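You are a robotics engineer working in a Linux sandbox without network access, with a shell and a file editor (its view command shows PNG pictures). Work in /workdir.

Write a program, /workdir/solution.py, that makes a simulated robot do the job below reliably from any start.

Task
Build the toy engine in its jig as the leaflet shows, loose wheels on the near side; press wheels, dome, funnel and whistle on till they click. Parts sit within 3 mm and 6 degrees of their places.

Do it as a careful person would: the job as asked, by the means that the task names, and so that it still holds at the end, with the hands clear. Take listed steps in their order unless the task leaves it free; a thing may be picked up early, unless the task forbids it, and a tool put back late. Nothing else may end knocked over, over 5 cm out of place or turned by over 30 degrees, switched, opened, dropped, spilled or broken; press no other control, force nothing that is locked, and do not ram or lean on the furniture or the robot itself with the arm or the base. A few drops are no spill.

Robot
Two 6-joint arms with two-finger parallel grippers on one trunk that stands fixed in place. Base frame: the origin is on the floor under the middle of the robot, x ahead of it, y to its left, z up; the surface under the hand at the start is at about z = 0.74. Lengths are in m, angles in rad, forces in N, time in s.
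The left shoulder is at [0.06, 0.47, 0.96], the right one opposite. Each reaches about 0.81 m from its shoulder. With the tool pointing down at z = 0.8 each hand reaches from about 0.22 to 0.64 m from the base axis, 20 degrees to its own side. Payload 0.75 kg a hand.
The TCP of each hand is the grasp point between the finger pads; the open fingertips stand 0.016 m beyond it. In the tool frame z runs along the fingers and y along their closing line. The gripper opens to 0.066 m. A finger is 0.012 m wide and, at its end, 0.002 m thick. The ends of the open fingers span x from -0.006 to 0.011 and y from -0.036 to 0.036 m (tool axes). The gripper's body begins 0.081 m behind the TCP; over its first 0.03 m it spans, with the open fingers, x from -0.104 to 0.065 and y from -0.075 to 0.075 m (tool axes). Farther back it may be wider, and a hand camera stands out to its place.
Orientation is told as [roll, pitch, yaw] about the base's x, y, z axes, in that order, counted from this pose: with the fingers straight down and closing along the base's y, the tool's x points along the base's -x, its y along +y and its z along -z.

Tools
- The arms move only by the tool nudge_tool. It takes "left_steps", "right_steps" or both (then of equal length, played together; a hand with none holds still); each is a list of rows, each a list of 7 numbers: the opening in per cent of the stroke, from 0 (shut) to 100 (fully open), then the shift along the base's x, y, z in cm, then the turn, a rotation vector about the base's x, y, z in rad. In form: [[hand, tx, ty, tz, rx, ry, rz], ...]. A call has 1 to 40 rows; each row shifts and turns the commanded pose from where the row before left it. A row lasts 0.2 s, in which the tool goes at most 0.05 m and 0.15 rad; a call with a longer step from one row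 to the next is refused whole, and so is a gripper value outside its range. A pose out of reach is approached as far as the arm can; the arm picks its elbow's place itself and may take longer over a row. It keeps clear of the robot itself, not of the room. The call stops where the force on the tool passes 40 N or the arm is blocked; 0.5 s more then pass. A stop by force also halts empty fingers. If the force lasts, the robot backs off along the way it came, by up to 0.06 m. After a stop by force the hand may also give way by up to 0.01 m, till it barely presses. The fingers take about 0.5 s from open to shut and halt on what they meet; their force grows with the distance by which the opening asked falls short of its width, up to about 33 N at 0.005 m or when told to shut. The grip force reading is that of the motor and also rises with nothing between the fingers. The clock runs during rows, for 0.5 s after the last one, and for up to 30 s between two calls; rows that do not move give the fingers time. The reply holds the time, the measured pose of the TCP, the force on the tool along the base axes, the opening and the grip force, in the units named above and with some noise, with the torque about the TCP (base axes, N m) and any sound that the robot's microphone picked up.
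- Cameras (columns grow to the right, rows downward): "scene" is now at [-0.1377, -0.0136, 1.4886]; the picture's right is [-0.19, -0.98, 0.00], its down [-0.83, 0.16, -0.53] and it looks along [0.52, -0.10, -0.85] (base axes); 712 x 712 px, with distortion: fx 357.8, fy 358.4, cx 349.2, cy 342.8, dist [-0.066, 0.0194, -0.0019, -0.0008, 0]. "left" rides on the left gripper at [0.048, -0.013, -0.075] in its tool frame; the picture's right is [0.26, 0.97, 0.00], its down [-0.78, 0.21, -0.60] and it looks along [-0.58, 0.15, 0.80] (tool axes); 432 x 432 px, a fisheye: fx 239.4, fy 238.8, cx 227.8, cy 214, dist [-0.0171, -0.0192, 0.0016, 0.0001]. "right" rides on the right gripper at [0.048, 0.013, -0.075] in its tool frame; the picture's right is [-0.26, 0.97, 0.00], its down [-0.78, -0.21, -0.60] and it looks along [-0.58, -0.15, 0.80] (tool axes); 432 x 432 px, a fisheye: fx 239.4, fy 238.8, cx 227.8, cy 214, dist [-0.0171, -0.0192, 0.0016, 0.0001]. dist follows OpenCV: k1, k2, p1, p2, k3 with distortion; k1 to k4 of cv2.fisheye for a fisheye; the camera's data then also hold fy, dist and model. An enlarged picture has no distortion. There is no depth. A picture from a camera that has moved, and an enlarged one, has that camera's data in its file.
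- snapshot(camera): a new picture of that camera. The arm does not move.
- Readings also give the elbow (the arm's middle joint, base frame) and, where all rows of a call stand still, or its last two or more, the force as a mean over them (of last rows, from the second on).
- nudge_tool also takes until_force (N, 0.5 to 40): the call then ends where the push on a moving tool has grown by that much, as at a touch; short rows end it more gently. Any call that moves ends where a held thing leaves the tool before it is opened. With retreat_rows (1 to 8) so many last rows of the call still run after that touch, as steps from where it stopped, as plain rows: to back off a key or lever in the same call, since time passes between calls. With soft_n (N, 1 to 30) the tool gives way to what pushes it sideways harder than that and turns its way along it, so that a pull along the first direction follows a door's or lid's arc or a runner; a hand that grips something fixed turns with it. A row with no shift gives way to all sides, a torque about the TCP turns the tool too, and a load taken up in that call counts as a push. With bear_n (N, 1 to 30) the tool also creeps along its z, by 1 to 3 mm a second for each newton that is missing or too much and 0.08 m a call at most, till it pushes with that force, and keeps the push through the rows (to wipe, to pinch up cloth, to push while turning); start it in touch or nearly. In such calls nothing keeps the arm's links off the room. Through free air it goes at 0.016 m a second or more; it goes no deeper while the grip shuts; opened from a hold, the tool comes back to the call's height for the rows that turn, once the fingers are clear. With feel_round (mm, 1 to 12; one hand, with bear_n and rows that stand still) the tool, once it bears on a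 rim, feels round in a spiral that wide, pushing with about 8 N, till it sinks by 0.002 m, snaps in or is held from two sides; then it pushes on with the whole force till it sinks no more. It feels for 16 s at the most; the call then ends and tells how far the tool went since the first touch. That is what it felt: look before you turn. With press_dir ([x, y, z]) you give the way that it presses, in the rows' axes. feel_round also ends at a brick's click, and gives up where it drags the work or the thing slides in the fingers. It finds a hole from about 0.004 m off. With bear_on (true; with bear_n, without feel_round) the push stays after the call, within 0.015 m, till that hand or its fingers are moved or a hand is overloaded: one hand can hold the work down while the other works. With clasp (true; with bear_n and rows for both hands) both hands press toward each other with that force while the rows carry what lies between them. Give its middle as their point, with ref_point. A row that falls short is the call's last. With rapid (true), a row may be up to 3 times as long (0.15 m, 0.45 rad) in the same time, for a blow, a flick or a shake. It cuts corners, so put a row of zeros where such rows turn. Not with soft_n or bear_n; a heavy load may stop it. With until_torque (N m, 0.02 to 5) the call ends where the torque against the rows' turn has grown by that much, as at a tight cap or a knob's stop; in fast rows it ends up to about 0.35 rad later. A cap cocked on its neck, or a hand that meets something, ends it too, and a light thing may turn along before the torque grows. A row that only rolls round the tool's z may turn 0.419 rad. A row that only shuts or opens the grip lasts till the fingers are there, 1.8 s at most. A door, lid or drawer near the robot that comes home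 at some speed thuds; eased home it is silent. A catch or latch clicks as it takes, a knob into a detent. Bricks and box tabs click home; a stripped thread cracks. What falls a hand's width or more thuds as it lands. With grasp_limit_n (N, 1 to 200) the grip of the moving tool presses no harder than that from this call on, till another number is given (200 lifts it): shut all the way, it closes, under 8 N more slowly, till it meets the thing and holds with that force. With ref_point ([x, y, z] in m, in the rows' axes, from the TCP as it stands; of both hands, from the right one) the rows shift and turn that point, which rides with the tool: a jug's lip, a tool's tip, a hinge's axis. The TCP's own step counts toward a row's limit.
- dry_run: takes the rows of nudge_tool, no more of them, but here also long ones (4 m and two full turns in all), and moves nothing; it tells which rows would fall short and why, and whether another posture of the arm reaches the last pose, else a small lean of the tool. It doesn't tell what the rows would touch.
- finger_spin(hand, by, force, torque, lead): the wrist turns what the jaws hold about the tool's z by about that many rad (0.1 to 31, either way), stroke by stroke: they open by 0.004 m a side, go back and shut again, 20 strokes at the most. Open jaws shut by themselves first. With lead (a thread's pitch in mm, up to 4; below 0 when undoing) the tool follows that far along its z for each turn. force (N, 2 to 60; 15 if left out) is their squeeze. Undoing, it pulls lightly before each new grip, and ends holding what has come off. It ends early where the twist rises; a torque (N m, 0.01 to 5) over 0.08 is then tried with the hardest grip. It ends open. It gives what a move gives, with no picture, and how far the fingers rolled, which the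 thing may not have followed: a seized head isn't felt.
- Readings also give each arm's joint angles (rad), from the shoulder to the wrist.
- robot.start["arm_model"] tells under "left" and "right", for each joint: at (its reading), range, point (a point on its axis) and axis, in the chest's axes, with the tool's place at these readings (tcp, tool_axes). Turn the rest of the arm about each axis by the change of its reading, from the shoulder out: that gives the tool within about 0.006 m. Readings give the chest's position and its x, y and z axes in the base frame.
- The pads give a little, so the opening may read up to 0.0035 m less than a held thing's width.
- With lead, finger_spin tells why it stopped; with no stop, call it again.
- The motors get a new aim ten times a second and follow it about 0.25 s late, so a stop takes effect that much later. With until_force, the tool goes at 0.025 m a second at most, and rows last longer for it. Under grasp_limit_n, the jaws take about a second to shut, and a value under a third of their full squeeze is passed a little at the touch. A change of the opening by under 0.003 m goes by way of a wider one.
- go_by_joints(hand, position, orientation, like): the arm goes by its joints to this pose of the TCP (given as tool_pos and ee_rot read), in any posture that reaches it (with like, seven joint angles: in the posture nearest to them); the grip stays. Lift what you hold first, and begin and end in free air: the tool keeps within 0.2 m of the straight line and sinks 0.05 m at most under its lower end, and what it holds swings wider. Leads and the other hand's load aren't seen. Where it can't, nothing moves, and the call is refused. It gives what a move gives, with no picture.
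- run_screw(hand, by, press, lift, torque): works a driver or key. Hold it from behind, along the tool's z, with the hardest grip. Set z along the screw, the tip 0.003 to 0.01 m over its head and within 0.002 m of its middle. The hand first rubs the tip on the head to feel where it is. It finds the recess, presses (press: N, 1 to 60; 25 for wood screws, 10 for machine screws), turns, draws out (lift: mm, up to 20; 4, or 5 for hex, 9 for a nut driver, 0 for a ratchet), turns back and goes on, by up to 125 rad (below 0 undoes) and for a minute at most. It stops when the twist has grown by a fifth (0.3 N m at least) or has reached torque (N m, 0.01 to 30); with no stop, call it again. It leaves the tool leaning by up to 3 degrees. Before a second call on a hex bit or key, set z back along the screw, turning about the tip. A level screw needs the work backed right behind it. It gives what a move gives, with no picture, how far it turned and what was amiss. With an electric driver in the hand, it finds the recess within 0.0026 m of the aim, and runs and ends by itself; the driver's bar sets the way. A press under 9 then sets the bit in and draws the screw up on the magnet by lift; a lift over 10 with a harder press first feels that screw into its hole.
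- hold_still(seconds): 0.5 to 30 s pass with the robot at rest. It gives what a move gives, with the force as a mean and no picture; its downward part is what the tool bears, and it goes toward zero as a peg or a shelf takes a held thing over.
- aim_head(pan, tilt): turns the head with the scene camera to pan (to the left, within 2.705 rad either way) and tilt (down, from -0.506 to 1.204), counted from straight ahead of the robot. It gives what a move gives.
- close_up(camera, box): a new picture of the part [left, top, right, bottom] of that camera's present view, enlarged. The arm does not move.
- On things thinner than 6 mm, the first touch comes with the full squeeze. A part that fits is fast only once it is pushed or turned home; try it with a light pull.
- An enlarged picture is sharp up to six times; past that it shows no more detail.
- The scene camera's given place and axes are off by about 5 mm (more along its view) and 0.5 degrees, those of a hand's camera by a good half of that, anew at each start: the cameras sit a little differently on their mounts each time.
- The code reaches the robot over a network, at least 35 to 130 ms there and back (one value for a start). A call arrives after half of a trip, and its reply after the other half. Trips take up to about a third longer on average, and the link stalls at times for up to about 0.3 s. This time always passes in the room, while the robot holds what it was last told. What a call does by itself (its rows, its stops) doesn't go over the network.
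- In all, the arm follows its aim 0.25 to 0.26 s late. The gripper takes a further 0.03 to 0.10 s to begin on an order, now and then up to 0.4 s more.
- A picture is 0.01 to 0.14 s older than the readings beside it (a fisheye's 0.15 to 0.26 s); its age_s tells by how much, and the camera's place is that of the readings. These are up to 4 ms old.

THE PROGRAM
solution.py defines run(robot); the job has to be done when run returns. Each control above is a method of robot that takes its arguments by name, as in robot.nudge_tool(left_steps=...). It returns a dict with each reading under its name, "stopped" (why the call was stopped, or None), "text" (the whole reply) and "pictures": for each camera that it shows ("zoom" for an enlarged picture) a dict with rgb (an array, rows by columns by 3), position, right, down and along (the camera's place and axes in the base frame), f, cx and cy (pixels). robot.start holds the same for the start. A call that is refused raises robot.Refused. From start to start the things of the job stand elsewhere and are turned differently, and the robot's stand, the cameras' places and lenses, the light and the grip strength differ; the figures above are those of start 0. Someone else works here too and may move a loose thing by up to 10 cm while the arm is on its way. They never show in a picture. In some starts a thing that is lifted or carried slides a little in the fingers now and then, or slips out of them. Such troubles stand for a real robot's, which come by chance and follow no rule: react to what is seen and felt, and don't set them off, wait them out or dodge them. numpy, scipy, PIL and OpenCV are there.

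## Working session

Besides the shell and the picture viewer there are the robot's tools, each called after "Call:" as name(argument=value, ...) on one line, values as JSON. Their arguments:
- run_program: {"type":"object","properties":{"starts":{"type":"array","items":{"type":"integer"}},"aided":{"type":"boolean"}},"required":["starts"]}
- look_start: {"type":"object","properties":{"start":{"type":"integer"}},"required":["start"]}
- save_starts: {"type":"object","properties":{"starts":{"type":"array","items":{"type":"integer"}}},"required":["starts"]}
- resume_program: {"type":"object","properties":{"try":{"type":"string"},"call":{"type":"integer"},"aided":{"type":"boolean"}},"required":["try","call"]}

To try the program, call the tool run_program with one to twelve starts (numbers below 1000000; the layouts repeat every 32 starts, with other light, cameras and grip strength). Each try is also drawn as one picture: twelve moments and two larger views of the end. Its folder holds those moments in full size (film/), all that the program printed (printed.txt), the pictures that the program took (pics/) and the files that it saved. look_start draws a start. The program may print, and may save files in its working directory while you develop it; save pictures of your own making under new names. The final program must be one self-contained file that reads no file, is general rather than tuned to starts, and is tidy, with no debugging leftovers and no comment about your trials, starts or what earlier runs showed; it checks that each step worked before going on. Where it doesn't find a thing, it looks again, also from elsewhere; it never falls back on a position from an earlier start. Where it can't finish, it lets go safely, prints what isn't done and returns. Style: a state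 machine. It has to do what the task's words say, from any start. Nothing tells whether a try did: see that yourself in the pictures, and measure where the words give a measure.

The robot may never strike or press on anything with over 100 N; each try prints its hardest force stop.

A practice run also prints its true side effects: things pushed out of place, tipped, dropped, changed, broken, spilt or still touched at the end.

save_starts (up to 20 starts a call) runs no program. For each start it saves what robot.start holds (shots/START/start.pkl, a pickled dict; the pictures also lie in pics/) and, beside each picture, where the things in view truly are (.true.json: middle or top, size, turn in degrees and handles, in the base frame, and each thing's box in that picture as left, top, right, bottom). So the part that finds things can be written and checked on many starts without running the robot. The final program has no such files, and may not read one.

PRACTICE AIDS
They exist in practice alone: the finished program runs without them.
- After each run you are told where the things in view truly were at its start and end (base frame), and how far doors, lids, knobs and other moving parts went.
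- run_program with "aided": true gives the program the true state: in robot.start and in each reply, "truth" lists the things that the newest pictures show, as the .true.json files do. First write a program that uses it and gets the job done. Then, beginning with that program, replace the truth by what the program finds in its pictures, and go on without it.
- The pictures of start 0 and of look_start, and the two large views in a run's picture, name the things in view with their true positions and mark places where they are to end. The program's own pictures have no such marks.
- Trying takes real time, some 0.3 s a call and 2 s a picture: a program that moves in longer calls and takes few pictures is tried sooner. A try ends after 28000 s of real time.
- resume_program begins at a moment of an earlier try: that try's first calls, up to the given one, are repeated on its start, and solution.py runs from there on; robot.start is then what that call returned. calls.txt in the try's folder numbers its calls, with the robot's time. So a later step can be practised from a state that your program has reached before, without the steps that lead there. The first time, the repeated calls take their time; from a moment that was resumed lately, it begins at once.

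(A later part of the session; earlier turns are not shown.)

```bash
cd /workdir && cat src/d_vision.py src/e_arm.py
```

```text
# ----------------------------------------------------------------------------- pictures

# The colours of each material from shade to glare, in a picture whose mat has the colour MAT.
MAT = np.array([100.0, 110.0, 106.0])
PALETTE = {
    "mat": [(46, 52, 48), (62, 70, 65), (82, 90, 86), (94, 107, 106), (110, 117, 112), (111, 126, 126), (132, 146, 144)],
    "wood": [(84, 62, 36), (120, 94, 60), (131, 114, 86), (173, 143, 108), (165, 150, 122), (206, 193, 167), (235, 225, 205)],
    "walnut": [(28, 16, 6), (46, 26, 5), (86, 55, 28), (95, 67, 46), (104, 80, 66), (139, 125, 124), (185, 182, 188)],
    "red": [(60, 10, 3), (96, 18, 5), (173, 52, 36), (163, 67, 59), (170, 100, 96)],
    "yellow": [(80, 62, 4), (133, 108, 3), (198, 166, 27), (206, 176, 66), (179, 161, 86)],
    "green": [(6, 36, 10), (14, 59, 15), (30, 90, 42), (66, 130, 83), (114, 162, 136)],
    "blue": [(2, 26, 64), (16, 52, 93), (43, 99, 176), (102, 139, 202), (74, 96, 125)],
    "white": [(156, 164, 170), (175, 195, 207), (210, 213, 218), (235, 244, 251)],
    "black": [(6, 9, 10), (16, 14, 9), (21, 18, 25), (41, 37, 41), (49, 48, 55), (83, 87, 97), (120, 124, 138)],
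}
COLOURS = list(PALETTE)


def tone(rgb):
    """Colour coordinates in which shade counts for little."""
    total = rgb.sum(-1) + 45
    return np.stack([(rgb[..., 0] - rgb[..., 1]) / total, (rgb[..., 1] - rgb[..., 2]) / total,
                     0.075 * np.log(total)], -1).astype(np.float32)


def colour_table():
    """The chance of each material for every colour on a grid of 64 levels a channel."""
    levels = np.arange(64) ** 2 / 11.0
    colours = np.stack(np.meshgrid(levels, levels, levels, indexing="ij"), -1).reshape(-1, 3)
    gaps = np.stack([cKDTree(tone(np.concatenate([np.linspace(a, b, 12) for a, b in zip(ramp, ramp[1:])]))).query(tone(colours))[0]
                     for ramp in PALETTE.values()])
    weights = np.exp((gaps.min(0) - gaps) / (0.004 + 1.0 / (colours.sum(1) + 45)))
    return (weights / weights.sum(0)).astype(np.float32)


COLOUR_TABLE = colour_table()


class View:
    """A picture with its lens and the pose at which its camera is believed to be."""

    def __init__(self, picture):
        left, _, right = np.linalg.svd(np.c_[picture["right"], picture["down"], picture["along"]])
        self.pose = pose(picture["position"], left @ right)
        self.image = cv2.GaussianBlur(np.asarray(picture["rgb"], np.float32), (0, 0), 0.7)
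        self.size = np.array(self.image.shape[1::-1])
        self.focal = np.array([picture["f"], picture.get("fy", picture["f"])])
        self.centre = np.array([picture["cx"], picture["cy"]])
        self.fisheye = picture.get("model") == "fisheye"
        self.dist = np.asarray(picture.get("dist", np.zeros(5)), float)
        self.mat, self.codes, self.chances = MAT, None, {}

    @property
    def eye(self):
        return self.pose[:3, 3]

    def project(self, points):
        x, y, z = np.moveaxis((np.asarray(points) - self.eye) @ self.pose[:3, :3], -1, 0)
        k = self.dist
        if self.fisheye:
            across = np.maximum(np.hypot(x, y), 1e-9)
            angle = np.arctan2(across, z)
            scale = angle * np.polyval([k[3], k[2], k[1], k[0], 1], np.minimum(angle, 1.5) ** 2) / across
            return np.stack([x * scale, y * scale], -1) * self.focal + self.centre
        a, b = x / np.maximum(z, 1e-3), y / np.maximum(z, 1e-3)
        r2 = a * a + b * b
        scale = 1 + k[0] * r2 + k[1] * r2 * r2
        return np.stack([a * scale + 2 * k[2] * a * b + k[3] * (r2 + 2 * a * a),
                         b * scale + k[2] * (r2 + 2 * b * b) + 2 * k[3] * a * b], -1) * self.focal + self.centre

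    def shows(self, pixels, margin=4):
        inside = ((pixels > margin) & (pixels < self.size - 1 - margin)).all(-1)
        if self.fisheye:
            inside &= np.linalg.norm(pixels - self.centre, axis=-1) < 0.93 * self.focal[0]
        return inside

    def balance(self, points, guess=None):
        """Takes the colour of the mat from points that mostly lie on it."""
        pixels = self.project(points)
        colours = sample(self.image, pixels[self.shows(pixels)])
        colours = colours[colours.sum(1) > 90]
        if guess is not None and len(colours):
            colours = colours[np.linalg.norm((tone(colours) - tone(guess)) * (1, 1, 0.6), axis=1) < 0.05]
        self.mat = np.median(colours, 0) if len(colours) > 30 else MAT if guess is None else guess
        self.codes, self.chances = None, {}

    def chance(self, colour, blur=0.0):
        """For each pixel, the chance that it shows this material."""
        if self.codes is None:
            levels = np.sqrt(self.image * (11 * MAT / self.mat).astype(np.float32)).round().clip(0, 63).astype(np.int32)
            self.codes = (levels[..., 0] * 64 + levels[..., 1]) * 64 + levels[..., 2]
        if (colour, blur) not in self.chances:
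            self.chances[colour, blur] = (cv2.GaussianBlur(self.chance(colour), (0, 0), blur) if blur
                                          else COLOUR_TABLE[COLOURS.index(colour)][self.codes])
        return self.chances[colour, blur]


def sample(image, pixels):
    """Reads an image between its pixels."""
    count = int(np.prod(pixels.shape[:-1]))
    flat = np.zeros((-(-max(count, 1) // 1024) * 1024, 2), np.float32)
    flat[:count] = pixels.reshape(-1, 2)
    values = cv2.remap(image, flat.reshape(-1, 1024, 2), None, cv2.INTER_LINEAR, borderMode=cv2.BORDER_REPLICATE)
    return values.reshape((-1,) + image.shape[2:])[:count].reshape(pixels.shape[:-1] + image.shape[2:])


class Outline:
    """The points on the edges of some bodies that a view should show."""

    def __init__(self, view, bodies, hiders, moved, spacing=4.0):
        self.view = view
        eye = apply(inv(moved), view.eye)
        points, tangents, outward, rim, colours = (np.concatenate(column) for column in
                                                   zip(*(self.trace(body, eye, moved, spacing) for body in bodies)))
        keep = view.shows(view.project(apply(moved, points)))
        for body in bodies:
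            keep[keep] = ~body.hides(eye, points[keep])
        for body in hiders:
            keep[keep] = ~body.hides(view.eye, apply(moved, points[keep]), skin=-0.8 * MM)
        points, tangents, outward, rim, colours = (column[keep] for column in (points, tangents, outward, rim, colours))
        beside = points + outward * (2.5 / view.focal[0]) * np.linalg.norm(points - eye, axis=1, keepdims=True)
        beyond = eye + unit(beside - eye) * 1.5
        for body, start, ends in [(b, eye, beyond) for b in bodies] + [(b, view.eye, apply(moved, beyond)) for b in hiders]:
            alike = rim & (colours == COLOURS.index(body.colour))
            if alike.any():
                rim[alike] = ~body.hides(start, ends[alike], skin=0)
        self.points, self.tangents, self.outward, self.rim, self.colours = points, tangents, outward, rim, colours

    def trace(self, body, eye, moved, spacing):
        """Points, directions and outward sides of the body's edges; rims are where it ends in the picture."""
        shape, turn = body.shape, body.pose[:3, :3]
        sight = apply(inv(body.pose), eye) - shape.ends.mean(1)
        facing = np.einsum("ekj,ej->ek", shape.normals, sight) > 0
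        rim = (facing[:, 0] != facing[:, 1]) & (shape.kinds != VALLEY)
        edges = np.flatnonzero(rim | (facing.all(1) & (shape.kinds != SMOOTH)))
        ends = apply(body.pose, shape.ends[edges])
        lengths = np.linalg.norm(np.diff(self.view.project(apply(moved, ends)), axis=1)[:, 0], axis=1)
        total = np.r_[0, np.cumsum(np.minimum(lengths, 600))]
        marks = np.arange(spacing / 2, total[-1], spacing)
        which = np.searchsorted(total, marks) - 1
        share = ((marks - total[which]) / np.diff(total)[which])[:, None]
        points = ends[which, 0] * (1 - share) + ends[which, 1] * share
        tangents = unit(ends[which, 1] - ends[which, 0])
        outward = unit(np.cross(tangents, eye - points))
        outward *= np.where((outward * (shape.normals[edges[which]].sum(1) @ turn.T)).sum(1) < 0, -1, 1)[:, None]
        return points, tangents, outward, rim[edges[which]], np.full(len(points), COLOURS.index(body.colour))

    def linearise(self, moved, pivot, spread):
        """Pixels, outward normals, and how the pixels move with each column of the spread."""
        points, turn = apply(moved, self.points), moved[:3, :3]
        pixels = self.view.project(points)
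        slopes = np.stack([self.view.project(points + 1e-5 * axis) - pixels for axis in (X, Y, Z)], -1) / 1e-5
        along = unit(np.einsum("nij,nj->ni", slopes, self.tangents @ turn.T))
        normals = np.c_[along[:, 1], -along[:, 0]]
        normals *= np.sign(np.einsum("ni,nij,nj->n", normals, slopes, self.outward @ turn.T))[:, None]
        speeds = spread[:3].T[None] + np.cross(spread[3:].T[None], (points - apply(moved, pivot))[:, None])
        return pixels, normals, np.einsum("nij,nkj->nik", slopes, speeds)

    def own_colour(self, pixels, blur=0.0, among=slice(None)):
        """The chance, at some pixels for each point, of that point's own material."""
        colours, out = self.colours[among], np.zeros(pixels.shape[:-1], np.float32)
        for colour in np.unique(colours):
            out[colours == colour] = sample(self.view.chance(COLOURS[colour], blur), pixels[colours == colour])
        return out

    def contrast(self, pixels, normals, blur, among):
        """How well the two sides of each point differ: by its material on a rim, else by any colour."""
        inner, outer = pixels - normals * (1.5 + blur), pixels + normals * (1.5 + blur)
        if self.rim[among].all():
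            return self.own_colour(inner, blur, among) - self.own_colour(outer, blur, among)
        step = np.linalg.norm(sample(self.view.image, pixels - normals * 1.2) - sample(self.view.image, pixels + normals * 1.2), axis=-1)
        return step / (step + 12)

    def edges(self, pixels, normals, reach):
        """Where edges of the picture cross each normal, and how well each suits the point."""
        steps = np.arange(-reach - 3, reach + 3.1, 0.5)
        line = pixels[:, None] + normals[:, None] * steps[:, None]
        along = np.c_[-normals[:, 1], normals[:, 0]][:, None] * 1.5
        values = sum(sample(self.view.image, line + k * along) for k in (-1, 0, 1)) * (MAT / self.view.mat / 3)
        slope = np.linalg.norm(values[:, 6:-4] - values[:, 4:-6], axis=2)
        before, here, after = slope[:, :-2], slope[:, 1:-1], slope[:, 2:]
        peak = (here > before) & (here >= after) & (here > 2.5)
        offsets = steps[6:-6] + np.where(peak, 0.25 * (before - after) / np.minimum(before - 2 * here + after, -1e-6), 0)
        own = self.own_colour(line)
        inside, outside = np.maximum(own[:, :-12], own[:, 3:-9]), np.minimum(own[:, 12:], own[:, 9:-3])
        suits = np.where(self.rim[:, None], 0.1 + 0.9 * (0.25 + 0.75 * inside) * (1 - outside),
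                         0.1 + 0.4 * np.maximum(inside, outside))
        return offsets, np.where(peak, here / (here + 8), 0) * suits


class Match:
    """The rigid motion that lays the outlines of some bodies onto what the views show.

    The columns of spread are the likely motions about the pivot, one standard deviation each.
    Rims lead the match, unless it is plain: then all edges count, as for wood in front of wood."""

    def __init__(self, views, bodies, hiders, pivot, spread, plain=False):
        self.views, self.bodies, self.hiders, self.plain = views, bodies, hiders, plain
        self.pivot, self.spread = np.asarray(pivot, float), spread
        self.amounts = np.zeros(spread.shape[1])
        self.information = np.eye(spread.shape[1])
        self.score, self.count = 0.0, 0
        outlines = self.outlines()
        if sum(self.leading(outline).sum() for outline in outlines) >= 8:
            if self.search(outlines):
                outlines = self.outlines()
            self.refine(outlines, 7, (1.5, 1.2) if plain else (3.0, 2.5, 2.0, 1.5))
            self.refine(self.outlines(), 4, (1.5, 1.2, 1.0, 0.8, 0.8))

    @property
    def motion(self):
        return motion(self.spread @ self.amounts, self.pivot)

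    @property
    def covariance(self):
        return self.spread @ np.linalg.inv(self.information) @ self.spread.T

    def outlines(self):
        return [Outline(view, self.bodies, self.hiders, self.motion, 2.0 if self.plain else 4.0) for view in self.views]

    def leading(self, outline):
        return outline.rim | self.plain

    def search(self, outlines):
        """Tries many motions against the blurred colours, narrowing in on the best."""
        random, size = np.random.default_rng(0), len(self.amounts)
        doubt, searched = np.eye(size), False
        for _ in range(9):
            parts = []
            for outline in outlines:
                rims = np.flatnonzero(self.leading(outline))
                rims = rims[::len(rims) // 160 + 1]
                parts.append([outline, rims] + [column[rims] for column in outline.linearise(self.motion, self.pivot, self.spread)])
            width = np.median(np.concatenate([np.linalg.norm(part[4] @ doubt, axis=(1, 2)) for part in parts]))
            if width < (0.8 if self.plain else 2.0):
                break
            blur = float(2 ** np.clip(np.floor(np.log2(width / 3)), 0, 3))
            tries = random.standard_normal((900, size)) @ doubt.T * 1.2
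            merit = -0.004 * ((self.amounts + tries) ** 2).sum(1)
            for outline, rims, pixels, normals, speeds in parts:
                contrast = outline.contrast(pixels[:, None] + np.einsum("nik,tk->nti", speeds, tries), normals[:, None], blur, rims)
                merit += contrast.sum(0) / sum(len(part[1]) for part in parts)
            best = tries[np.argsort(-merit)[:25]]
            centre = best[:8].mean(0)
            doubt = np.linalg.cholesky((best - centre).T @ (best - centre) / len(best) + 0.04 * doubt @ doubt.T)
            self.amounts, searched = self.amounts + centre, True
        return searched

    def refine(self, outlines, reach, widths):
        """Draws the outline to the nearest suitable edges, with a narrowing tolerance in pixels."""
        rows = []
        for outline in outlines:
            pixels, normals, speeds = outline.linearise(self.motion, self.pivot, self.spread)
            rows.append((np.einsum("ni,nik->nk", normals, speeds), *outline.edges(pixels, normals, reach), self.leading(outline)))
        slopes, offsets, strengths, rim = (np.concatenate(column) for column in zip(*rows))
        if not rim.any():
            return
        start = self.amounts
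        for width in widths:
            misses = offsets - (slopes @ (self.amounts - start))[:, None]
            pulls = strengths * np.exp(-0.5 * (misses / width) ** 2)
            total = pulls.sum(1)
            weights = total / (total + 0.12) * np.where(rim, 1, 0.6)
            trust = weights / (0.5 * width) ** 2 / max(1, weights.sum() / 60)
            self.information = slopes.T @ (slopes * trust[:, None]) + np.eye(len(start))
            pull = slopes.T @ (trust * (pulls * misses).sum(1) / (total + 1e-9)) - self.amounts
            self.amounts = self.amounts + np.linalg.solve(self.information, pull)
        found = (strengths * np.exp(-0.5 * (misses / 1.2) ** 2)).max(1)
        self.score, self.count = float(np.minimum(found[rim] / 0.35, 1).mean()), int(rim.sum())


def spread_of(shift, turn):
    """Likely motions from standard deviations along and about the axes; zero rules a motion out."""
    sizes = np.r_[np.broadcast_to(shift, 3), np.broadcast_to(turn, 3)]
    return np.diag(sizes)[:, sizes > 0]


# ----------------------------------------------------------------------------- arms

SHOULDERS = {"left": np.array([0.06, 0.47, 0.96]), "right": np.array([0.06, -0.47, 0.96])}
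UPPER_ARM, CRANK, FOREARM, HAND_LENGTH = 0.30586, 0.1961, 0.2999, 0.1998
JOINT_RANGE = np.array([(-1.75, 1.75), (-1.7, 1.19), (0.2, 3.0), (-2.2, 2.2), (0.2, 2.17), (-3.0, 3.0)]).T
JOINT_SIGNS = {"left": np.array([-1, 1, 1, -1, 1, -1]), "right": np.ones(6)}
REVERSAL_DOUBTS = np.array([3.0, 0.7, 1.5, 5.0, 5.0, 5.0]) * 1e-3
DOWN = np.diag([-1.0, 1.0, -1.0])
CAMERA_MOUNTS = {hand: pose((0.0481, -side * 0.0127, -0.0745), rot(Z * -side * 0.2588) @ rot(Y * -0.6395) @ rot(Z * np.pi / 2))
                 for hand, side in zip(HANDS, (1, -1))}


def about_y(angle):
    c, s = np.cos(angle), np.sin(angle)
    return np.array([[c, 0, s], [0, 1, 0], [-s, 0, c]])


def about_z(angle):
    c, s = np.cos(angle), np.sin(angle)
    return np.array([[c, -s, 0], [s, c, 0], [0, 0, 1]])


def links(hand, q):
    """The tool's pose, and a point on each joint's axis with its direction."""
    waist = about_z(q[0])
    forearm = waist @ about_y(q[1] + q[2])
    rolled = forearm @ about_z(q[3])
    tool = rolled @ about_y(q[4]) @ about_z(q[5])
    shoulder = SHOULDERS[hand]
    elbow = shoulder + waist @ about_y(q[1] + CRANK)[:, 2] * UPPER_ARM
    wrist = elbow + forearm[:, 2] * FOREARM
    return (pose(wrist + tool[:, 2] * HAND_LENGTH, tool), np.array([shoulder, shoulder, elbow, elbow, wrist, wrist]),
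            np.array([Z, waist[:, 1], waist[:, 1], forearm[:, 2], rolled[:, 1], tool[:, 2]]))


def forward(hand, q):
    return links(hand, q)[0]


def inverse(hand, tools):
    """The joint angles for tool poses, with the elbow up and the wrist unflipped; NaN out of reach."""
    x, y, z = np.moveaxis(tools[..., :3, 3] - tools[..., :3, 2] * HAND_LENGTH - SHOULDERS[hand], -1, 0)
    cosine = (x * x + y * y + z * z - UPPER_ARM ** 2 - FOREARM ** 2) / (2 * UPPER_ARM * FOREARM)
    waist, bend = np.arctan2(y, x), np.arccos(np.where(np.abs(cosine) < 1, cosine, np.nan))
    lean = np.arctan2(np.hypot(x, y), z) - np.arctan2(FOREARM * np.sin(bend), UPPER_ARM + FOREARM * cosine)
    c, s, cp, sp = np.cos(waist), np.sin(waist), np.cos(lean + bend), np.sin(lean + bend)
    forearm = np.array([[c * cp, s * cp, -sp], [-s, c, 0 * c], [c * sp, s * sp, cp]])
    m = np.einsum("ij...,...jk->ik...", forearm, tools[..., :3, :3])
    return np.stack([waist, lean - CRANK, bend + CRANK, np.arctan2(m[1, 2], m[0, 2]),
                     np.arccos(m[2, 2].clip(-1, 1)), np.arctan2(m[2, 1], -m[2, 0])], -1)


def jacobian(hand, q, point=(0, 0, 0)):
    """How a point of the tool shifts and turns with each joint."""
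    tool, points, axes = links(hand, q)
    return np.c_[np.cross(axes, apply(tool, point) - points), axes].T


def sag_and_friction(hand, q):
    """How far each joint hangs past its aim, and how far it trails its aim when it turns."""
    tool, points, axes = links(hand, q)
    centres = np.array([(points[1] + points[2]) / 2, (points[2] + points[4]) / 2, points[4] + 0.08 * tool[:3, 2]])
    weights = np.array([[0, 0, 0], [7.8, 5.9, 8.8], [0, 5.9, 8.8], [0, 0, 8.8], [0, 0, 8.8], [0, 0, 0]])
    torques = np.einsum("jm,jmk,jk->j", weights, np.cross(centres - points[:, None], -Z), axes)
    return (torques * (0, 2.9e-3, 2.1e-3, 4e-3, 4e-3, 0),
            np.array([2.3, 1.2, 4.5, 2.8, 2.5, 3.5]) * 1e-3 + np.abs(torques) * (0, 1.6e-3, 0, 0, 0, 0))


class Calibration:
    """How the hands and their cameras truly lie, as learnt from pictures of the jig and the fingers.

    The world is the frame in which the jig stands where the head camera put it. The unknowns are
    the robot's place in it and, for each arm, its foot, its joints' offsets and its camera's mount."""

    DOUBTS = np.r_[0.01, 0.01, 0.001, 0.001, 0.001, 0.01,
                   np.tile(np.r_[[0.001] * 6, 0.014, 0.012, 0.014, 0.04, 0.03, 0.03, 0.002, 0.002, 0.0035, [0.004] * 3], 2)]
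    NOISE = np.diag([0.25 * MM] * 3 + [0.0012] * 3) ** 2

    def __init__(self, pivot):
        self.pivot, self.sightings, self.mounts = pivot, [], []
        self.errors, self.covariance = np.zeros(len(self.DOUBTS)), np.diag(self.DOUBTS ** 2)

    @staticmethod
    def columns(hand, group):
        first = 6 + 18 * HANDS.index(hand) + 6 * ("foot", "joints", "mount").index(group)
        return slice(first, first + 6)

    def base(self, hand):
        return motion(self.errors[:6] + self.errors[self.columns(hand, "foot")], self.pivot)

    def mount(self, hand):
        return stepped(CAMERA_MOUNTS[hand], self.errors[self.columns(hand, "mount")])

    def tool(self, hand, q):
        return self.base(hand) @ forward(hand, q + self.errors[self.columns(hand, "joints")])

    def joints(self, hand, tools):
        return inverse(hand, inv(self.base(hand)) @ tools) - self.errors[self.columns(hand, "joints")]

    def camera(self, hand, q):
        """The camera's pose, and how it shifts and turns with each unknown."""
        tool, points, axes = links(hand, q + self.errors[self.columns(hand, "joints")])
        camera, turn = tool @ self.mount(hand), tool[:3, :3]
        slopes = np.zeros((6, len(self.errors)))
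        slopes[:, :6] = np.eye(6)
        slopes[:3, 3:6] = np.cross(np.eye(3), camera[:3, 3] - self.pivot).T
        slopes[:, self.columns(hand, "foot")] = slopes[:, :6]
        slopes[:, self.columns(hand, "joints")] = np.c_[np.cross(axes, camera[:3, 3] - points), axes].T
        slopes[:, self.columns(hand, "mount")] = np.kron(np.eye(2), turn)
        return self.base(hand) @ camera, slopes

    def camera_doubt(self, hand, q):
        slopes = self.camera(hand, q)[1]
        return slopes @ self.covariance @ slopes.T + self.NOISE

    def add_sighting(self, hand, q, camera, covariance):
        self.sightings.append((hand, q, camera, np.linalg.inv(covariance + self.NOISE)))
        self.solve()

    def add_mount(self, hand, mount, covariance):
        self.mounts.append((hand, mount, np.linalg.inv(covariance + self.NOISE * 2)))
        self.solve()

    def solve(self):
        """Least squares over all that was seen; what disagrees with the rest counts for less."""
        for attempt in range(3):
            rows = []
            for hand, q, seen, trust in self.sightings:
                camera, slopes = self.camera(hand, q)
                rows.append((slopes, difference(seen, camera), trust))
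            for hand, seen, trust in self.mounts:
                rows.append((np.eye(len(self.errors))[self.columns(hand, "mount")], difference(seen, self.mount(hand)), trust))
            information = np.diag(self.DOUBTS ** -2.0)
            pull = -information @ self.errors
            for slopes, miss, trust in rows:
                extra = slopes @ self.covariance @ slopes.T
                weight = 1 / (1 + miss @ np.linalg.solve(np.linalg.inv(trust) + extra, miss) / 30)
                information = information + weight * slopes.T @ trust @ slopes
                pull = pull + weight * slopes.T @ trust @ miss
            self.errors = self.errors + np.linalg.solve(information, pull)
        self.covariance = np.linalg.inv(information)


class Link:
    """The robot, with its latest readings and the sounds heard since they were last asked for."""

    def __init__(self, robot):
        self.robot, self.readings, self.sounds = robot, dict(robot.start), []

    def call(self, control, **arguments):
        reply = getattr(self.robot, control)(**arguments)
        self.readings.update(reply)
        self.sounds += [line for line in reply["text"].splitlines() if line.startswith("heard")]
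        return reply

    def heard(self, word):
        sounds, self.sounds = self.sounds, []
        return any(word in sound for sound in sounds)


class Arm:
    """Moves one hand along true poses in the world, making up for its joints' sag and friction.

    goal is where the joints are being steered to, and aim is what the motors are told for that."""

    def __init__(self, link, hand, calibration):
        self.link, self.hand, self.calibration = link, hand, calibration
        self.opening = FULL_GAP
        self.read()
        self.anchor(np.zeros(6))

    def read(self):
        """Takes the joints' angles from their own coarse readings and from the finer pose of the tool."""
        readings = self.link.readings
        angles = np.array(readings[self.hand + "_joint angles"])[[0, 1, 3, 4, 5, 6]] * JOINT_SIGNS[self.hand]
        roll, pitch, yaw = readings[self.hand + "_ee_rot"]
        tool = pose(readings[self.hand + "_tool_pos"], about_z(yaw) @ about_y(pitch) @ rot(X * roll) @ DOWN)
        weights = np.repeat([6.0, 0.5], 3)
        rows = np.r_[jacobian(self.hand, angles) * weights[:, None], np.eye(6)]
        miss = np.r_[difference(tool, forward(self.hand, angles)) * weights, np.zeros(6)]
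        self.q = angles + np.linalg.lstsq(rows, miss, rcond=None)[0]
        self.gap = readings[self.hand + "_finger_gap"]

    def anchor(self, sides):
        """Infers the motors' aim from where the joints have come to rest."""
        sag, friction = sag_and_friction(self.hand, self.q)
        self.goal, self.sides, self.aim = self.q, sides, self.q - sag + sides * friction

    @property
    def tool(self):
        return self.calibration.tool(self.hand, self.q)

    @property
    def steered(self):
        return self.calibration.tool(self.hand, self.goal)

    def reach(self, tools):
        """The joint angles for tool poses; NaN where they are out of range."""
        q = self.calibration.joints(self.hand, tools)
        return np.where(((q > JOINT_RANGE[0]) & (q < JOINT_RANGE[1])).all(-1, keepdims=True), q, np.nan)

    def follow(self, path, openings=None, **options):
        """Goes through the joint angles of a path, a row each. Tells whether all of the rows ran."""
        rows = []
        for q, opening in zip(path, openings or itertools.repeat(self.opening)):
            turning = ((q - self.goal) * self.sides > 0) | (np.abs(q - self.goal) > 0.001)
            self.sides, self.goal = np.where(turning, np.sign(q - self.goal), self.sides), np.where(turning, q, self.goal)
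            sag, friction = sag_and_friction(self.hand, self.goal)
            before, self.aim, self.opening = self.aim, self.goal - sag + self.sides * friction, opening
            step = difference(forward(self.hand, self.aim), forward(self.hand, before))
            rows.append([100 * float(np.clip(opening / FULL_GAP, 0, 1))] + (step * (100, 100, 100, 1, 1, 1)).tolist())
        for first in range(0, len(rows), 40):
            reply = self.link.call("nudge_tool", **{self.hand + "_steps": rows[first:first + 40]}, **options)
            self.read()
            if reply["stopped"]:
                self.anchor(np.zeros(6))
                return False
        return True

    def swing(self, *goals):
        """Moves through free air, straight through the joints' angles from goal to goal."""
        knots = np.array([self.goal, *goals])
        path = np.concatenate([np.linspace(a, b, 16, endpoint=False) for a, b in zip(knots, knots[1:])] + [knots[-1:]])
        poses = [forward(self.hand, q) for q in path]
        steps = np.array([difference(b, a) for a, b in zip(poses, poses[1:])])
        rows = np.r_[0, np.cumsum(np.linalg.norm(steps / np.repeat([0.032, 0.11], 3), axis=1))]
        marks = np.r_[0.4, np.arange(1.2, rows[-1] - 1.0, 1.0), rows[-1] - np.array([1.0, 0.4, 0.1, 0])]
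        marks = np.unique(marks.clip(min(0.1, rows[-1]), rows[-1]))
        done = self.follow(np.stack([np.interp(marks, rows, column) for column in path.T], 1))
        if done and norm(difference(self.tool, self.steered)[:3]) > 4 * MM:
            self.anchor(self.sides)
        return done

    def glide(self, target, stride=0.015, **options):
        """Steers the tool straight to a pose, easing in at the end."""
        start = self.steered
        step = difference(target, start)
        count = int(np.ceil(max(norm(step[:3]) / stride, norm(step[3:]) / 0.08, 1e-6)))
        shares = np.arange(1, count + 1) / count if count < 3 else np.r_[np.arange(1, count), count - 0.3, count] / count
        path = self.calibration.joints(self.hand, np.array([stepped(start, step * share) for share in shares]))
        return bool(np.isfinite(path).all()) and self.follow(path, **options)

    def shift(self, vector, stride=0.015, **options):
        return self.glide(shifted(self.steered, vector), stride, **options)

    def miss(self, target, point):
        """How far a point of the tool has to shift, and the tool to turn, to get to the target."""
        return difference(target @ pose(point), self.tool @ pose(point))

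    def correction(self, miss, point, tolerances):
        """The joints' steps that best take away a miss. A joint that has to turn back is used the least."""
        slopes = jacobian(self.hand, self.q, point) / tolerances[:, None]
        doubts = np.full(6, 0.008)
        for _ in range(2):
            step = np.linalg.solve(slopes.T @ slopes + np.diag(doubts ** -2.0), slopes.T @ (miss / tolerances))
            doubts = np.where(step * self.sides < 0, REVERSAL_DOUBTS, 0.008)
        return step

    def settle(self, target, tolerances, point=np.zeros(3), tries=8):
        """Corrects the tool's pose till each part of its miss is within the tolerances."""
        for _ in range(tries):
            miss = self.miss(target, point)
            excess = np.abs(miss / tolerances).max()
            if excess < 1:
                return True
            self.follow([self.goal + self.correction(miss, point, tolerances * 0.5 / max(1, excess / 2))])
        return np.abs(self.miss(target, point) / tolerances).max() < 1

    def set_gap(self, opening, **options):
        return self.follow([self.goal] * 3, [opening] * 3, **options)
```

```bash
cd /workdir && cat src/f_world.py src/g_plan.py
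```

```text
# ----------------------------------------------------------------------------- the table

class Thing:
    """One part, where it is believed to be."""

    def __init__(self, kind, place):
        self.kind, self.pose, self.fitted = kind, place, False

    @property
    def bodies(self):
        return self.kind.bodies(self.pose)

    @property
    def middle(self):
        return apply(self.pose, self.kind.middle)

    @property
    def upright(self):
        return abs(self.pose[2, 2]) > 0.95


class World:
    """The jig, the leaflet and the parts that have been found."""

    def __init__(self, jig):
        self.jig, self.leaflet, self.things = jig, None, []

    def fixtures(self):
        leaflet = [] if self.leaflet is None else [Body(LEAFLET, self.leaflet, "white")]
        return [Body(STAND, np.eye(4), "black")] + leaflet

    def engine(self, without=None):
        return [Body(JIG, self.jig, "wood")] + [body for thing in self.things if thing.fitted and thing is not without
                                                for body in thing.bodies]

    def loose(self, without=None):
        return [body for thing in self.things if not thing.fitted and thing is not without for body in thing.bodies]

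    def bodies(self, without=None):
        return self.fixtures() + self.engine(without) + self.loose(without)

    def missing(self):
        """The kinds of the parts that have not been found, one entry a part."""
        return list((Counter(step.kind for step in STEPS) - Counter(thing.kind for thing in self.things)).elements())

    def mat_points(self):
        return self.jig[:3, 3] + np.mgrid[-0.2:0.2:0.008, -0.55:0.55:0.008, 0:1].reshape(3, -1).T


class Ground:
    """Views from one eye, laid flat on a stretch of the table, in which parts are found by their colours."""

    STEP = 1.5 * MM

    def __init__(self, views, low, high, known):
        self.views, self.eye, self.low = views, views[0].eye, np.asarray(low, float)
        rows, columns = np.mgrid[low[0]:high[0]:self.STEP, low[1]:high[1]:self.STEP]
        grid = np.stack([rows, columns, np.full(rows.shape, TABLE)], -1)
        self.open = np.zeros(rows.shape, np.uint8)
        self.chances = {colour: np.zeros(rows.shape, np.float32) for colour in COLOURS[1:]}
        for view in views:
            pixels = view.project(grid)
            fresh = view.shows(pixels, 2) & (self.open == 0)
            self.open[fresh] = 1
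            for colour, chance in self.chances.items():
                chance[fresh] = sample(view.chance(colour), pixels[fresh])
        self.guesses = {}
        self.cover(known)

    def cells(self, points):
        """The column and row on which the eye sees each point."""
        drop = np.maximum(self.eye[2] - points[:, 2:], 0.01)
        return ((self.eye + (points - self.eye) * (self.eye[2] - TABLE) / drop)[:, :2] - self.low)[:, ::-1] / self.STEP

    def paint(self, canvas, body, value, origin=(0, 0)):
        for corners in body.shape.corners:
            outline = cv2.convexHull(((self.cells(apply(body.pose, corners)) - origin) * 8).round().astype(np.int32))
            cv2.fillConvexPoly(canvas, outline, value, shift=3)

    def cover(self, bodies):
        """Leaves out what these bodies hide."""
        hidden = np.zeros_like(self.open)
        for body in bodies:
            self.paint(hidden, body, 1)
        self.open &= 1 - cv2.dilate(hidden, np.ones((3, 3), np.uint8))

    def hidden(self, thing):
        """Whether most of a part would not show."""
        mask = np.zeros_like(self.open)
        for body in thing.bodies:
            self.paint(mask, body, 1)
        return (mask & self.open).sum() <= 0.5 * mask.sum()

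    def patches(self, colour):
        mask = cv2.morphologyEx((self.chances[colour] > 0.5) * self.open, cv2.MORPH_OPEN, np.ones((3, 3), np.uint8))
        return [tuple(stats) for stats in cv2.connectedComponentsWithStats(mask)[2][1:] if 35 < stats[4] < 30000]

    def fit(self, kind, place, patch):
        """Slides the part's silhouette over a patch. Gives the area explained, its share of the whole, and the pose."""
        cells = self.cells(apply(place, kind.corners))
        origin = np.floor(cells.min(0)) - 4
        labels = np.zeros((np.ceil(cells.max(0)) + 5 - origin).astype(int)[::-1], np.uint8)
        for label, body in enumerate(kind.bodies(place), 1):
            self.paint(labels, body, label, origin)
        around = cv2.dilate(labels, np.ones((7, 7), np.uint8)).astype(bool) & (labels == 0)
        margin = np.maximum(np.array(labels.shape[::-1]) - patch[2:4], 0) + 5
        corner, size = np.array(patch[:2]) - margin, np.array(patch[2:4]) + 2 * margin

        def window(image):
            return cv2.warpAffine(image, np.c_[np.eye(2), -corner], tuple(map(int, size)), flags=cv2.INTER_NEAREST)

        def slide(image, template):
            return cv2.matchTemplate(image, template.astype(np.float32), cv2.TM_CCORR)

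        seen = window(self.open).astype(np.float32)
        gain = -slide(seen * window(self.chances[kind.colour]), around)
        for label, (_, colour) in enumerate(kind.pieces, 1):
            gain += slide(seen * (1.7 * window(self.chances[colour]) - 0.7), labels == label)
        _, best, _, at = cv2.minMaxLoc(gain)
        share = best / max(slide(seen, labels > 0)[at[::-1]], 0.5 * np.count_nonzero(labels))
        nearer = 1 - kind.height / 2 / (self.eye[2] - TABLE)
        return best, share, shifted(place, np.r_[(corner + at - origin)[::-1] * self.STEP * nearer, 0])

    def guess(self, kind, patch, fallen):
        if (kind, patch, fallen) not in self.guesses:
            centre = np.r_[self.low + (np.array(patch[:2]) + np.array(patch[2:4]) / 2)[::-1] * self.STEP, TABLE]
            centre[:2] += (self.eye - centre)[:2] * kind.height / 2 / (self.eye[2] - TABLE)
            count = 6 if kind is CAB else 30 if kind is PLATE else 12
            turns = [(0, [0] if kind.round else np.arange(count) * 2 * np.pi / kind.turns / count)]
            turns += [(rest, np.arange(24) * np.pi / 12) for rest in range(1, len(kind.rests) if fallen else 0)]
            fits = [self.fit(kind, pose(centre, rot(Z * yaw)) @ kind.rests[rest], patch) for rest, yaws in turns for yaw in yaws]
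            self.guesses[kind, patch, fallen] = self.fit(kind, max(fits, key=lambda fit: fit[0])[2], patch)
        return self.guesses[kind, patch, fallen]

    def find(self, kinds, hiders, fallen=False):
        """The parts of these kinds that show, best explained first, each confirmed by its edges."""
        kinds, found, refused = list(kinds), [], set()
        while True:
            guesses = [(*self.guess(kind, patch, fallen), kind, patch) for kind in dict.fromkeys(kinds)
                       for patch in self.patches(kind.colour) if (kind, patch) not in refused]
            guesses = [guess for guess in guesses if guess[1] > 0.3]
            if not guesses:
                return found
            _, _, place, kind, patch = max(guesses, key=lambda guess: guess[0] * guess[1])
            thing = Thing(kind, place)
            views = [view for view in self.views if view.shows(view.project(thing.middle), -20)]
            match = Match(views or self.views, thing.bodies, hiders + [body for other in found for body in other.bodies],
                          thing.middle, spread_of((3 * MM, 3 * MM, 0), (0, 0, 0.1)))
            if match.score < 0.62:
                refused.add((kind, patch))
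                continue
            thing.pose, thing.score = match.motion @ place, match.score
            found.append(thing)
            kinds.remove(kind)
            self.cover(thing.bodies)


# ----------------------------------------------------------------------------- planning

PARKING = {hand: pose((0.25, side * 0.55, 1.12), DOWN) for hand, side in zip(HANDS, (1, -1))}
HOVER = 0.05


@functools.cache
def hand_cluster(gap_in_mm):
    return Cluster(finger_bodies(np.eye(4), gap_in_mm * MM) + [Body(PALM, np.eye(4))])


FOREARM_CLUSTER = Cluster([Body(Shape().box((-35, 35), (-35, 35), (-300, 0)), np.eye(4))])


class Grasp:
    """Where the hand is in a part's frame: one of the part's grips, leaning about the closing line."""

    def __init__(self, grip, lean):
        point, closing, self.width, depth = grip
        along = rot(closing * lean) @ -Z
        turn = np.c_[np.cross(closing, along), closing, along]
        self.tool = pose(point - turn @ (PAD_MIDDLE, 0, FINGERTIP - depth), turn)
        self.opening = min(FULL_GAP, self.width + 11 * MM)
        self.release = min(FULL_GAP, self.width + 5 * MM)


@functools.cache
def grasps_of(kind):
    """The grasps in which only the pads touch the part."""
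    part = Cluster(kind.bodies(np.eye(4)))
    grasps = [Grasp(grip, side * lean * DEG) for grip in kind.grips
              for lean in (0, 12, 24, 35, 45, 55, 65, 80, 95, 110, 125, 135, 145, 160, 180) for side in (1, -1)[:1 + (0 < lean < 180)]]
    return [grasp for grasp in grasps if part.clearance(hand_cluster(round(grasp.width / MM) + 8), grasp.tool, 0.01) > 2 * MM]


def strain(q):
    """A cost for postures near the joints' limits or with a stretched elbow; infinite out of reach."""
    room = np.minimum(q - JOINT_RANGE[0], JOINT_RANGE[1] - q) - 0.12
    cost = (np.maximum(0, 1 - room / (0.3, 0.2, 0.65, 0.8, 0.3, 0.6)) ** 2) @ (1, 1, 4, 1, 1, 1)
    return np.where((room > 0).all(-1), cost + 0.05 * np.abs(q[..., 5]), np.inf)


class Choice:
    """A pose of a part at which an arm can hold it with a grasp."""

    def __init__(self, cost, arm, grasp, place):
        self.cost, self.arm, self.grasp, self.place = cost, arm, grasp, place
        self.tool = place @ grasp.tool


class Planner:
    """Chooses grasps and ways among the things that stand on the table."""

    def __init__(self, world, arms, without=None):
        self.world, self.arms = world, arms
        self.obstacles = Cluster(world.bodies(without))

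    def clearance(self, arm, cluster, q, limit):
        """How far the hand and the forearm keep from things, and how high the hand's lowest point is."""
        tool = arm.calibration.tool(arm.hand, q)
        forearm = pose(tool[:3, 3] - tool[:3, 2] * HAND_LENGTH, about_z(q[0]) @ about_y(q[1] + q[2]))
        room = self.obstacles.clearance(cluster, tool, limit)
        if forearm[2, 3] < TABLE + 0.3:
            room = min(room, self.obstacles.clearance(FOREARM_CLUSTER, forearm, limit))
        return room, (cluster.points @ tool[2, :3]).min() + tool[2, 3] - TABLE

    @staticmethod
    def posture_costs(arm, grasp, places, lift):
        tools = places @ grasp.tool
        costs = np.maximum(strain(arm.reach(tools)), 0.5 * strain(arm.reach(pose(lift) @ tools)))
        lean = np.arccos(np.clip(-tools[..., 2, 2], -1, 1))
        return np.where(lean < 70 * DEG, costs + (lean / 0.8) ** 2, np.inf)

    def choose(self, arm, grasp, places, gap, lift, bound=np.inf):
        """The best of some poses of a part for this grasp, or None."""
        costs, best = self.posture_costs(arm, grasp, places, lift), None
        for k in np.argsort(costs):
            if costs[k] >= bound:
                break
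            room, height = self.clearance(arm, hand_cluster(round(gap / MM)), arm.reach(places[k] @ grasp.tool), 0.01)
            cost = costs[k] + 3 * (1 - room / 0.01) ** 3 + max(0, 1 - height / 0.004)
            if room > 0.6 * MM and height > 1.2 * MM and cost < bound:
                best, bound = Choice(cost, arm, grasp, places[k]), cost
        return best

    def pick(self, arm, grasp, kind, place, bound=np.inf):
        return self.choose(arm, grasp, place @ kind.symmetries, grasp.opening, Z * HOVER, bound)

    def fit(self, arm, grasp, step, bound=np.inf):
        places = pose(Z * step.short) @ self.world.jig @ step.place @ step.kind.symmetries
        return self.choose(arm, grasp, places, grasp.release, step.entry * (step.travel + 0.015), bound)

    def every(self, kind, choose):
        choices = (choose(arm, grasp) for arm in self.arms.values() for grasp in grasps_of(kind))
        return sorted(filter(None, choices), key=lambda choice: choice.cost)

    def spots(self, kind, rest):
        """Poses at which a part can be set down clear of everything else, and what their crowding costs."""
        jig = self.world.jig[:3, 3]
        grid = jig + np.mgrid[-0.19:0.2:0.02, -0.45:0.45:0.025, 0:1].reshape(3, -1).T
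        radius = np.linalg.norm(apply(rest, kind.corners)[:, :2], axis=1).max()
        room = np.array([self.obstacles.distance(np.array([point + Z * 0.004, point + Z * 0.11]), radius + 0.07) for point in grid]) - radius
        turns = [pose(rotation=rot(Z * yaw)) @ rest for yaw in np.arange(12) * np.pi / 6]
        turns = turns[:1] if kind.round and rest[2, 2] > 0.9 else turns
        free = np.flatnonzero(room > (-0.05 if kind is PLATE else 0.02))
        return (np.array([pose(grid[k]) @ turn for k in free for turn in turns]),
                np.repeat(2 * (1 - room[free] / 0.07) ** 2, len(turns)))

    def relay(self, kind, picks, onward, rest):
        """A pick and a place to set the part down from which one of the onward grasps can take it."""
        spots, crowding = self.spots(kind, rest)
        places = spots[:, None] @ kind.symmetries[::len(kind.symmetries) // 16 + 1]

        def bounds(choices):
            return np.array([choice.cost + self.posture_costs(choice.arm, choice.grasp, places, Z * HOVER).min(1) for choice in choices])

        first, second = bounds(picks), bounds(onward) if onward else np.zeros((1, len(spots)))
        part, best, bound = Cluster(kind.bodies(np.eye(4))), None, np.inf
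        for k in np.argsort(crowding + first.min(0) + second.min(0))[:60]:
            if crowding[k] + first[:, k].min() + second[:, k].min() >= bound:
                break
            if self.obstacles.clearance(part, spots[k], 0.02) < 0.015:
                continue
            legs = []
            for choices, costs in ((picks, first), (onward, second))[:1 + bool(onward)]:
                tried = [(choices[i], self.pick(choices[i].arm, choices[i].grasp, kind, spots[k])) for i in np.argsort(costs[:, k])[:2]]
                legs.append(min([(end.cost + at.cost, end, at) for end, at in tried if at], key=lambda leg: leg[0], default=(np.inf,)))
            if crowding[k] + sum(leg[0] for leg in legs) < bound:
                bound = crowding[k] + sum(leg[0] for leg in legs)
                best = (bound, *legs[0][1:])
        return best

    def plan(self, thing, step):
        """The cost, the pick, and either the fit or a place on the table that leads toward it."""
        kind = thing.kind
        picks = self.every(kind, lambda arm, grasp: self.pick(arm, grasp, kind, thing.pose))
        fits = self.every(kind, lambda arm, grasp: self.fit(arm, grasp, step))
        plans = [(pick.cost + fit.cost, pick, fit, True) for pick in picks for fit in fits
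                 if pick.arm is fit.arm and pick.grasp is fit.grasp]
        if picks and fits and min([plan[0] for plan in plans], default=np.inf) > picks[0].cost + fits[0].cost + 3:
            relay = self.relay(kind, picks[:8], fits[:6], kind.rests[0])
            plans += [(relay[0] + 2, *relay[1:], False)] if relay else []
        for rest in kind.rests[1:] if picks and fits and not plans else ():
            if abs(rest[2, 2] - thing.pose[2, 2]) > 0.5 and (relay := self.relay(kind, picks[:8], [], rest)):
                plans.append((relay[0] + 10, *relay[1:], False))
        return min(plans, key=lambda plan: plan[0], default=None)

    def raised(self, arm, cluster, q, level):
        """The posture in which the hand's lowest point is up at a level, drawn in as far as the reach needs."""
        tool = arm.calibration.tool(arm.hand, q)
        lift = Z * max(0, level - self.clearance(arm, cluster, q, 0)[1])
        inward = unit((SHOULDERS[arm.hand] - tool[:3, 3] + tool[:3, 2] * HAND_LENGTH) * (1, 1, 0))
        options = arm.reach(np.array([shifted(tool, lift + inward * pull) for pull in np.arange(0, 0.25, 0.01)]))
        return next((option for option in options if option[2] > min(q[2], 0.55)), q + (0, -2 * lift[2], 0, 0, 0, 0))

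    def route(self, arm, cluster, goal, margin=0.02):
        """Postures that lead the hand to the goal over everything in between."""
        ends = [(arm.calibration.tool(arm.hand, q)[:3, 3], self.clearance(arm, cluster, q, margin)[0]) for q in (arm.goal, goal)]

        def shortfall(q):
            place = arm.calibration.tool(arm.hand, q)[:3, 3]
            room, height = self.clearance(arm, cluster, q, margin)
            return min([margin] + [room + 0.2 * norm(place - end) for end, room in ends]) - min(room, height + 0.01) - 2 * MM

        routes = []
        for level in (0.085, 0.13, 0.18, 0.23, 0.29):
            knots = [arm.goal] + [self.raised(arm, cluster, q, level) for q in (arm.goal, goal)] + [goal]
            path = [q for a, b in zip(knots, knots[1:]) for q in np.linspace(a, b, int(norm((b - a) * (5, 5, 4, 2, 2, 1)) / 0.15) + 2)]
            routes.append((max(map(shortfall, path)), knots[1:]))
            if routes[-1][0] <= 0:
                break
        return min(routes, key=lambda route: route[0])[1]
```

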